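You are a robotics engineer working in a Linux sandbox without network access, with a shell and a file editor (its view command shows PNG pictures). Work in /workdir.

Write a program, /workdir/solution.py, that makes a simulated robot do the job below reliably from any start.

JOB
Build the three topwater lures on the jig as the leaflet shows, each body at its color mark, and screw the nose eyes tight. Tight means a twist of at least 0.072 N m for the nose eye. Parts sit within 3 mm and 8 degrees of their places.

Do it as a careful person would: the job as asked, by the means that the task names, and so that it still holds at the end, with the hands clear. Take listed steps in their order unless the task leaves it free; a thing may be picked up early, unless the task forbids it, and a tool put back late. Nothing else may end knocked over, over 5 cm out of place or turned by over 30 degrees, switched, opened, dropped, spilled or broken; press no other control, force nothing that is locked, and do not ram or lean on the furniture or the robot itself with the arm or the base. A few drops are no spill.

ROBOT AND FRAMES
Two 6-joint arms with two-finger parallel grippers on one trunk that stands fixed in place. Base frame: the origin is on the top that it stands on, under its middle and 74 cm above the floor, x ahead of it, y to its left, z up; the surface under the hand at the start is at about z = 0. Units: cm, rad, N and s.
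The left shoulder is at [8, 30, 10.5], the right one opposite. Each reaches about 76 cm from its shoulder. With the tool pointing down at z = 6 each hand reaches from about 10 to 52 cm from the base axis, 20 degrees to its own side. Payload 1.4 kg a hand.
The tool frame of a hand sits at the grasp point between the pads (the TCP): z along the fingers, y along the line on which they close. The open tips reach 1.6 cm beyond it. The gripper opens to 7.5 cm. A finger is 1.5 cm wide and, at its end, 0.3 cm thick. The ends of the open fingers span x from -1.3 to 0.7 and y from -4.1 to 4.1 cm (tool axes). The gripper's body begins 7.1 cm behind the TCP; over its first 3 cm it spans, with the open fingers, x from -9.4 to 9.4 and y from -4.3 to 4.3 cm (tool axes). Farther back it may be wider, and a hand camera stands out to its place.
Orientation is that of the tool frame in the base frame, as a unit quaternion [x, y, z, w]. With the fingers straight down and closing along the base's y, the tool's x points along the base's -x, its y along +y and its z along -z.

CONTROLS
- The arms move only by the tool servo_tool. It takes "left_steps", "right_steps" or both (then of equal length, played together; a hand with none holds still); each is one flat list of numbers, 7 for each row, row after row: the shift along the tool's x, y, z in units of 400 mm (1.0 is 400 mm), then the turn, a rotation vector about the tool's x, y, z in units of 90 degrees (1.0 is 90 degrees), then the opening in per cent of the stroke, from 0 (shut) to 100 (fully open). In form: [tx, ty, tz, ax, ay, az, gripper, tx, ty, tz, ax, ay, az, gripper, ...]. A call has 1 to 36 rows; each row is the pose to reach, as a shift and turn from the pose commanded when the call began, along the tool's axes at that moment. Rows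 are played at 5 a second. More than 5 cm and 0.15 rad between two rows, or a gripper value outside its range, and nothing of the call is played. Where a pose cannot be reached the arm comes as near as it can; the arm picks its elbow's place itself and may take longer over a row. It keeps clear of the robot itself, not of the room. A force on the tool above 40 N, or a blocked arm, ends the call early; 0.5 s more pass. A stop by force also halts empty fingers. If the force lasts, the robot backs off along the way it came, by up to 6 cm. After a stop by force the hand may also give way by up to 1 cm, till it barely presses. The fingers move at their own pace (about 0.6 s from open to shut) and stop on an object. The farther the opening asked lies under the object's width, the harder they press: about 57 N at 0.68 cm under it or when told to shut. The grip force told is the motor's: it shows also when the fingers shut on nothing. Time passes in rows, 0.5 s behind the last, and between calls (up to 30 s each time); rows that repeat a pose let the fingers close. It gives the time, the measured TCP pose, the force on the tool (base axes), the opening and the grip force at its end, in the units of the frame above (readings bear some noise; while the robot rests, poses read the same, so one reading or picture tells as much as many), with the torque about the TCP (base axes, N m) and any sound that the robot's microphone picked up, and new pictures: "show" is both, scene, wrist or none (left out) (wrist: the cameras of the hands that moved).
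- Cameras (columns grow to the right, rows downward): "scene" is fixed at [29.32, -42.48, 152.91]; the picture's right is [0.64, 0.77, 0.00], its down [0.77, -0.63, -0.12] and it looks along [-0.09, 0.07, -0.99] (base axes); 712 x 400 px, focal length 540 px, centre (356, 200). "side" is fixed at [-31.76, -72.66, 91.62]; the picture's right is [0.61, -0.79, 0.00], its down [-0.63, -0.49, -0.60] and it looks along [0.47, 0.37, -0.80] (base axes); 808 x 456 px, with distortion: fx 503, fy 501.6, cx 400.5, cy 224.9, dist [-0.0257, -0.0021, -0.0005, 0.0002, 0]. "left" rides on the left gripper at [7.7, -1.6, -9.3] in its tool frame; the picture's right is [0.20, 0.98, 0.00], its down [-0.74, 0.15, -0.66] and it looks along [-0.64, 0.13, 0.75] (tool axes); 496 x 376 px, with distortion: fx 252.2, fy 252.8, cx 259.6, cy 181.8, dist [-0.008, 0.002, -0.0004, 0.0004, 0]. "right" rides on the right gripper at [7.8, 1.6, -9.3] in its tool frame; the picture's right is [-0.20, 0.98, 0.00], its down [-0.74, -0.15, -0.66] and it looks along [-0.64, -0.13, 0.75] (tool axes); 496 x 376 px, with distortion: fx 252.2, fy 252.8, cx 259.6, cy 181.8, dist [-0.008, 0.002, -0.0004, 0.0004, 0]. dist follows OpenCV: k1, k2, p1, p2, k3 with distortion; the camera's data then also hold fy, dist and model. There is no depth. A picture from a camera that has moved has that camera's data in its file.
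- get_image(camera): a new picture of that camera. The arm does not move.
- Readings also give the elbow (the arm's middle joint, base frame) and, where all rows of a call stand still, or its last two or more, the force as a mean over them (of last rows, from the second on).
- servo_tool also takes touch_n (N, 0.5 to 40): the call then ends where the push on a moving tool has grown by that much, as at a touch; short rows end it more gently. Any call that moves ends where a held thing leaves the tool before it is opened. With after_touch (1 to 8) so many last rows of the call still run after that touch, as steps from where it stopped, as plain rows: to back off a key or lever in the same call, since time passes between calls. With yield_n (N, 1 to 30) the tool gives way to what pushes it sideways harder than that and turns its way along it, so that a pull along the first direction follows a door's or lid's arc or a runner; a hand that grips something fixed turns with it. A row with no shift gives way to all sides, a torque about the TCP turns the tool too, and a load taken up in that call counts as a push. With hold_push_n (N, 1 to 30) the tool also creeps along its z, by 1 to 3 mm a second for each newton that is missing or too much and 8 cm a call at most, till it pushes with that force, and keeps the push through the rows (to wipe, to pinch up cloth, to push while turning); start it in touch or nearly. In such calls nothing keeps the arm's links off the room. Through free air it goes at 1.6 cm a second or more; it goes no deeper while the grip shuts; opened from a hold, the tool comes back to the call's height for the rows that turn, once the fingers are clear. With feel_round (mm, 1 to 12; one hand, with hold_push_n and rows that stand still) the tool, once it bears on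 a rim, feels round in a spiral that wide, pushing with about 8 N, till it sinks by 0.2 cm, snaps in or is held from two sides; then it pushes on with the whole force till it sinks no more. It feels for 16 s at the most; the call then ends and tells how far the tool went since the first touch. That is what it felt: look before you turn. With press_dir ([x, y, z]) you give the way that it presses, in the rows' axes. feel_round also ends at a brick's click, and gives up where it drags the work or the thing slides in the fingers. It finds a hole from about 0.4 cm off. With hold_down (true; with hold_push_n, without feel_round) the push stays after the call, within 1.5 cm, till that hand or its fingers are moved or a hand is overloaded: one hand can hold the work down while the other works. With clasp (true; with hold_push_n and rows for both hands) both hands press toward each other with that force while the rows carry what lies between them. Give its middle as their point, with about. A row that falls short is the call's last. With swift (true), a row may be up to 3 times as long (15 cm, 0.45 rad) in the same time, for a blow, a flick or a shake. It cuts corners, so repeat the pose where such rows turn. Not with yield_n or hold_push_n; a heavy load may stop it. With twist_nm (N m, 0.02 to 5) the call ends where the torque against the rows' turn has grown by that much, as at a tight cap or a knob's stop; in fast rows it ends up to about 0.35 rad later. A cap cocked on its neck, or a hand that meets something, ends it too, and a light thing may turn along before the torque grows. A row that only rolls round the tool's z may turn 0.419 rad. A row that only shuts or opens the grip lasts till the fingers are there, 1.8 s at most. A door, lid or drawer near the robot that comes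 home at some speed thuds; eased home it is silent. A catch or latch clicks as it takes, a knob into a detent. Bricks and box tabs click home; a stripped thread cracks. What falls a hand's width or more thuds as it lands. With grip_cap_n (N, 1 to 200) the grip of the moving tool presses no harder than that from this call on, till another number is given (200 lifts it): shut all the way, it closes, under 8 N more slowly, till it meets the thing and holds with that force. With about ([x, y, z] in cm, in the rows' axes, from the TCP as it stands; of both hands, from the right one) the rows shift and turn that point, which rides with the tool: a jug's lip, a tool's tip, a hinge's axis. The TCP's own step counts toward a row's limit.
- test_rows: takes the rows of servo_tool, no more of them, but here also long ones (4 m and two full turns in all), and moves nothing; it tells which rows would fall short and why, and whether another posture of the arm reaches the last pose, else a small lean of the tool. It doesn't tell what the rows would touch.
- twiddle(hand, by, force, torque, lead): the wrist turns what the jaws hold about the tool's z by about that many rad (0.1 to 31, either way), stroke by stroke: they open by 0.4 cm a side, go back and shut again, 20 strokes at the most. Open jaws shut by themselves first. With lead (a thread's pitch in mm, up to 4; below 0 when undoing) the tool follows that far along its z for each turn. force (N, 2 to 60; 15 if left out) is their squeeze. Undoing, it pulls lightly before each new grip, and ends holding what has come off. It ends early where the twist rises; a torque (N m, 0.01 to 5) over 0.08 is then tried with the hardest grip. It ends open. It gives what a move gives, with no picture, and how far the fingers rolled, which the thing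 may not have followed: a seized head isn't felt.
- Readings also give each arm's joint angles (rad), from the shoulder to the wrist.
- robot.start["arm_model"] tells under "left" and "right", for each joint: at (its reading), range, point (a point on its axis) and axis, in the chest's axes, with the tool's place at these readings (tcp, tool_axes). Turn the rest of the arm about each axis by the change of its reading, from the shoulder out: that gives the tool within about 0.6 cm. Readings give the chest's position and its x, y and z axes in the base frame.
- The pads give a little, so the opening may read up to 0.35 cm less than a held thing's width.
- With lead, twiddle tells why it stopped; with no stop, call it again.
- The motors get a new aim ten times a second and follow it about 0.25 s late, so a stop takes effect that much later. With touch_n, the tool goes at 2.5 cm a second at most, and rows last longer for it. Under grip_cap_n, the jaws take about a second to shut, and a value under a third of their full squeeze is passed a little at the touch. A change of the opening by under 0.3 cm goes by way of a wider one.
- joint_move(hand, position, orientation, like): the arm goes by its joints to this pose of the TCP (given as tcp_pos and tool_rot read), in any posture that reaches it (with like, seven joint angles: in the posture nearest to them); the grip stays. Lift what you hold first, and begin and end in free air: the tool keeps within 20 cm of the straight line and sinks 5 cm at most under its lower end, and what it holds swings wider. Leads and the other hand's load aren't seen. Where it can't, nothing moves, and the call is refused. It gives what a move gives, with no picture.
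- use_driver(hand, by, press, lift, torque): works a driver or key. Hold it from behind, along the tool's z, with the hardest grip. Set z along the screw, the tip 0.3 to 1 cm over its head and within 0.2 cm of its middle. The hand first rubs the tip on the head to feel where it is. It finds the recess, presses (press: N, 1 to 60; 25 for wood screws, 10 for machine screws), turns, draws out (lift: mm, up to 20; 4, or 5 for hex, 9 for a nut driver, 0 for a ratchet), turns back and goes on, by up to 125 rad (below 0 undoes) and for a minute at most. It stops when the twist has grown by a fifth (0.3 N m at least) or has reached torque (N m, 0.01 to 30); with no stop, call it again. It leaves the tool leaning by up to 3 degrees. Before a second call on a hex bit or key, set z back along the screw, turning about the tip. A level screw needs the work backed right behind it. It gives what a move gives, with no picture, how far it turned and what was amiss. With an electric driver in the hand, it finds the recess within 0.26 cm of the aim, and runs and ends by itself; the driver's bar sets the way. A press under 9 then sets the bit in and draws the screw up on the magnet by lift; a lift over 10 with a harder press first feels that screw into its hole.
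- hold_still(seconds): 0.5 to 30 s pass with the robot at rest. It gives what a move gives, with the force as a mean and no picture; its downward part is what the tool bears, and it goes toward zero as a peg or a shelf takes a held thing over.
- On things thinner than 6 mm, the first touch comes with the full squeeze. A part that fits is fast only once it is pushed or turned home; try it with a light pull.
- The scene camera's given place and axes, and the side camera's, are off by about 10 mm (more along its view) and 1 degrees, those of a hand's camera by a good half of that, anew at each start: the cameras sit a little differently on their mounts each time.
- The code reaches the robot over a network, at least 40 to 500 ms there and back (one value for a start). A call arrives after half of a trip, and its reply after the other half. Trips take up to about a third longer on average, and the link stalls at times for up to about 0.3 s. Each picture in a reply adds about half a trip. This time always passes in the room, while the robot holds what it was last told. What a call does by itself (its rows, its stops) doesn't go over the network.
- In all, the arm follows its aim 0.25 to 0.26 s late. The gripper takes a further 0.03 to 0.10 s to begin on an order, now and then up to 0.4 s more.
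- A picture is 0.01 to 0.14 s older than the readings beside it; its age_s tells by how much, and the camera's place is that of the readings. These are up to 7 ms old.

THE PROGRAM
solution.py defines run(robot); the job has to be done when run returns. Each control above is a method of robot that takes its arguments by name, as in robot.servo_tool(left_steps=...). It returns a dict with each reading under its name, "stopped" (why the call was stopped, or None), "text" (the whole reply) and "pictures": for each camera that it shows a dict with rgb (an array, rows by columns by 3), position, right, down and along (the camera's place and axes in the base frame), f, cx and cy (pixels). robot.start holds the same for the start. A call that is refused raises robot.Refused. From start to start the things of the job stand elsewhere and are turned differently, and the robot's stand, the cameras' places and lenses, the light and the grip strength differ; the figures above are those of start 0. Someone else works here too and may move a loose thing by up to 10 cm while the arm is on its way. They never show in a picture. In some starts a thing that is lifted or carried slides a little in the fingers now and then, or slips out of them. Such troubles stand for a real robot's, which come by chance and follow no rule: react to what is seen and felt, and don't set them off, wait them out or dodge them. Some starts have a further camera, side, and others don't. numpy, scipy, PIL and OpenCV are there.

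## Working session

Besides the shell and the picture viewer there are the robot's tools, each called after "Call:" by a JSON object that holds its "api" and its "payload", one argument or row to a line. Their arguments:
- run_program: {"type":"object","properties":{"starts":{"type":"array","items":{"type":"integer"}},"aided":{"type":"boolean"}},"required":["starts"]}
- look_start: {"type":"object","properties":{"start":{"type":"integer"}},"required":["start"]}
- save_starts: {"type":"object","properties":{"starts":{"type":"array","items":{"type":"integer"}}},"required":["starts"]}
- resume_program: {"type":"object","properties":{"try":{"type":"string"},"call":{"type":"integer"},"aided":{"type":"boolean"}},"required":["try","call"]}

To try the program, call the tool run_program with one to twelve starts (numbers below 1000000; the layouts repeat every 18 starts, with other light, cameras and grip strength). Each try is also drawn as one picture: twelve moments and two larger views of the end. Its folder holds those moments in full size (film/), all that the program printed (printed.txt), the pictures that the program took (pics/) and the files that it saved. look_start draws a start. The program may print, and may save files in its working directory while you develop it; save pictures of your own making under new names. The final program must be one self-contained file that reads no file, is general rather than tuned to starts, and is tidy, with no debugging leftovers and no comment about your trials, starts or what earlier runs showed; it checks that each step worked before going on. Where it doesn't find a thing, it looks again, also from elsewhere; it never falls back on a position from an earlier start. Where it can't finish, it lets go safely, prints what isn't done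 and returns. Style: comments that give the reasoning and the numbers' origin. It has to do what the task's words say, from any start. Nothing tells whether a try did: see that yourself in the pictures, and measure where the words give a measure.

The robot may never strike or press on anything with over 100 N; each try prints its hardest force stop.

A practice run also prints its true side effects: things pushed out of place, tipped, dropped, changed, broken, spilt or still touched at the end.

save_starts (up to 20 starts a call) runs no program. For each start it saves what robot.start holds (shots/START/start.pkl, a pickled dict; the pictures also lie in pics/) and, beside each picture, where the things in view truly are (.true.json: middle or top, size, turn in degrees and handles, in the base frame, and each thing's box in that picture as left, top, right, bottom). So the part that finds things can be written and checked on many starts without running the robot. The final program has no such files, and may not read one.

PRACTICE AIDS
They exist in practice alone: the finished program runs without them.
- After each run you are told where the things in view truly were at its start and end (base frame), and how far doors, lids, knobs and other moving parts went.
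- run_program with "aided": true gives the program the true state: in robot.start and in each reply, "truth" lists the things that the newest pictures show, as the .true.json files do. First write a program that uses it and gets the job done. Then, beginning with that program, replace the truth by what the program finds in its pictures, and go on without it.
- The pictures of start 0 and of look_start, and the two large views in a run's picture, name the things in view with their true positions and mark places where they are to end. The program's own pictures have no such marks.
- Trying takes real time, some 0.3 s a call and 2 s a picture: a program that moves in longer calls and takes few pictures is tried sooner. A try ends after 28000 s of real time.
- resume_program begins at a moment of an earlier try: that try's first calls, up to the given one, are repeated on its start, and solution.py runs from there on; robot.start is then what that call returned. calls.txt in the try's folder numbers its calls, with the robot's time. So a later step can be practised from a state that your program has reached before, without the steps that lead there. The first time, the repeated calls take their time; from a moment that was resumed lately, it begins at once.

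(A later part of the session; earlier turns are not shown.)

View /workdir/pics/a.png

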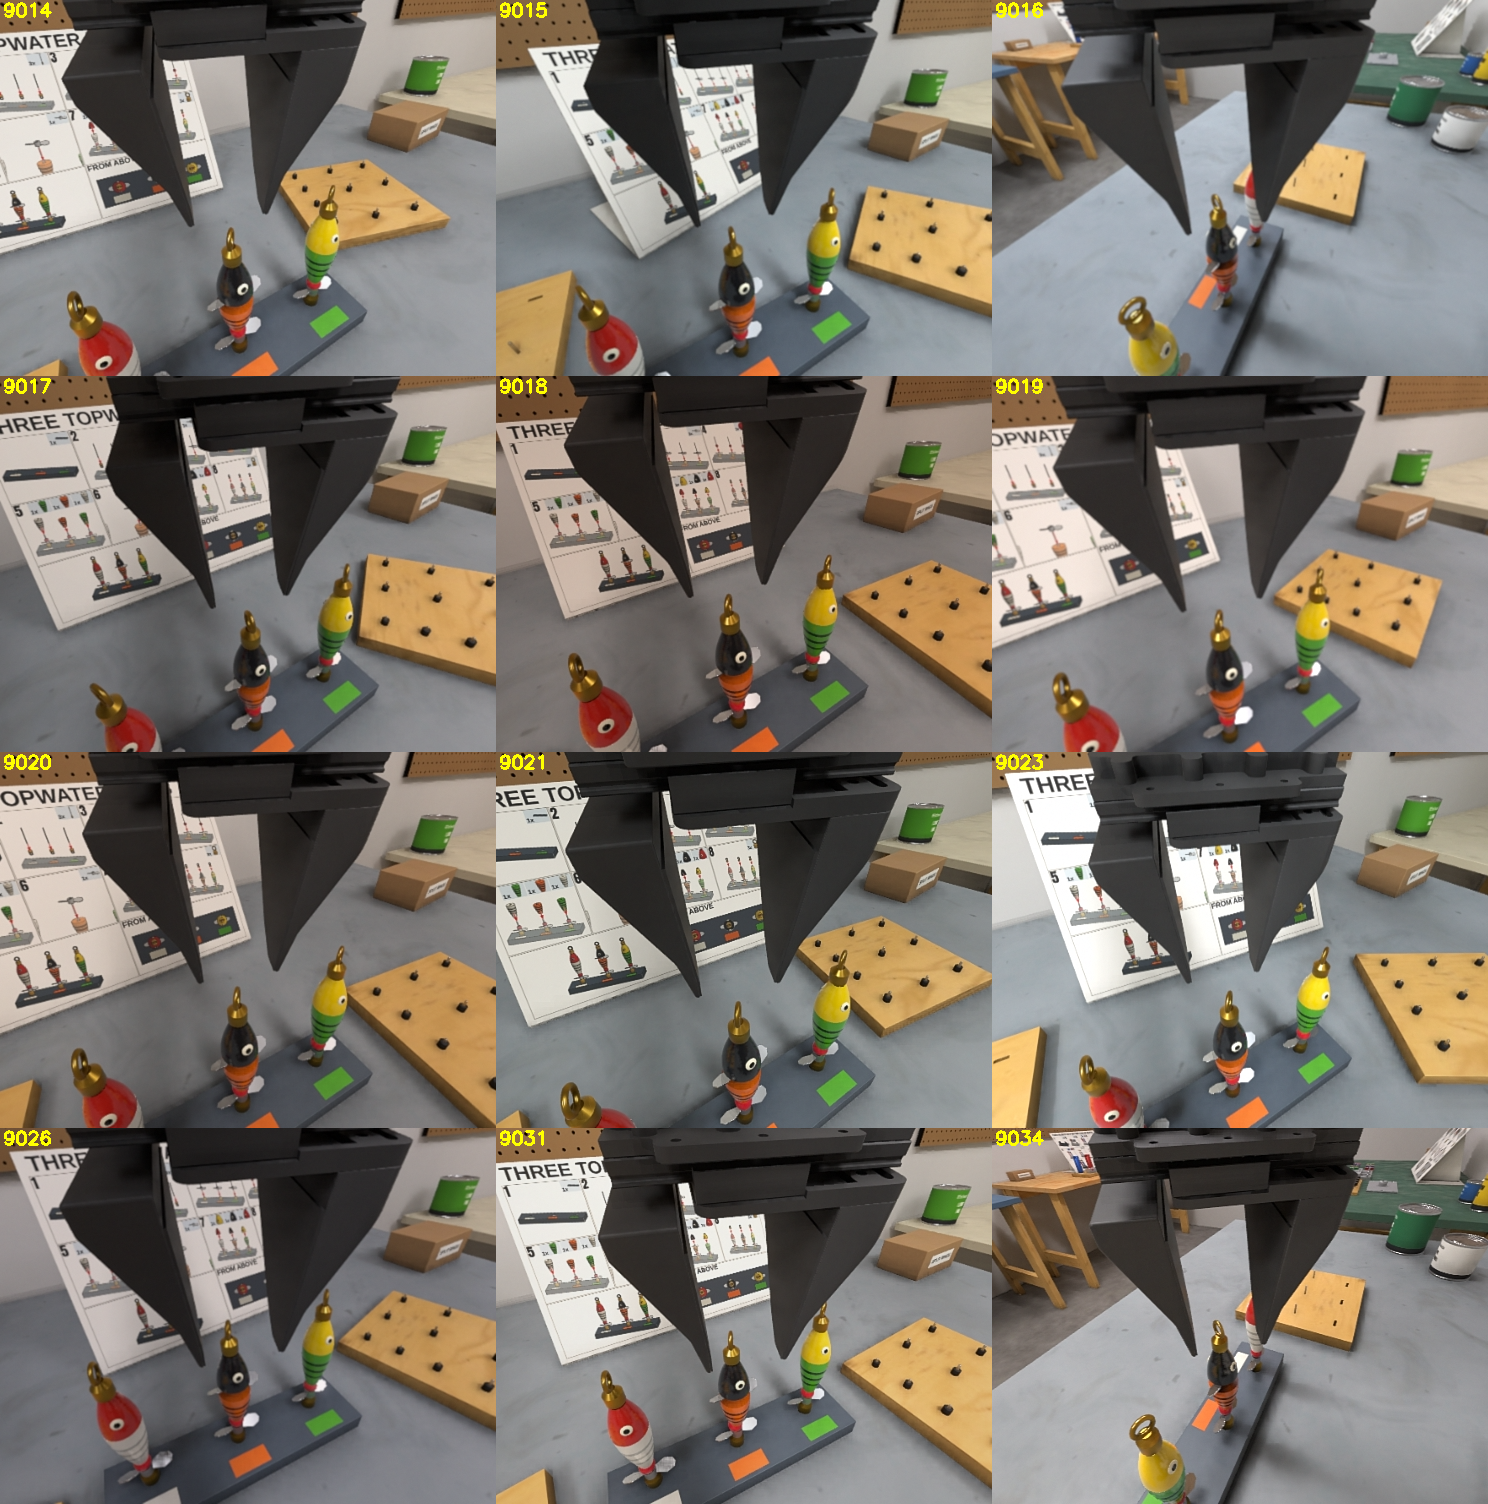

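```bash
cd /workdir && cmp solution.py dev/final_034.py && echo same && python -m py_compile solution.py && wc -l solution.py && grep -nE "open\(|truth|pickle|imwrite|\.save\(" solution.py
```

```text
same
1490 solution.py
```

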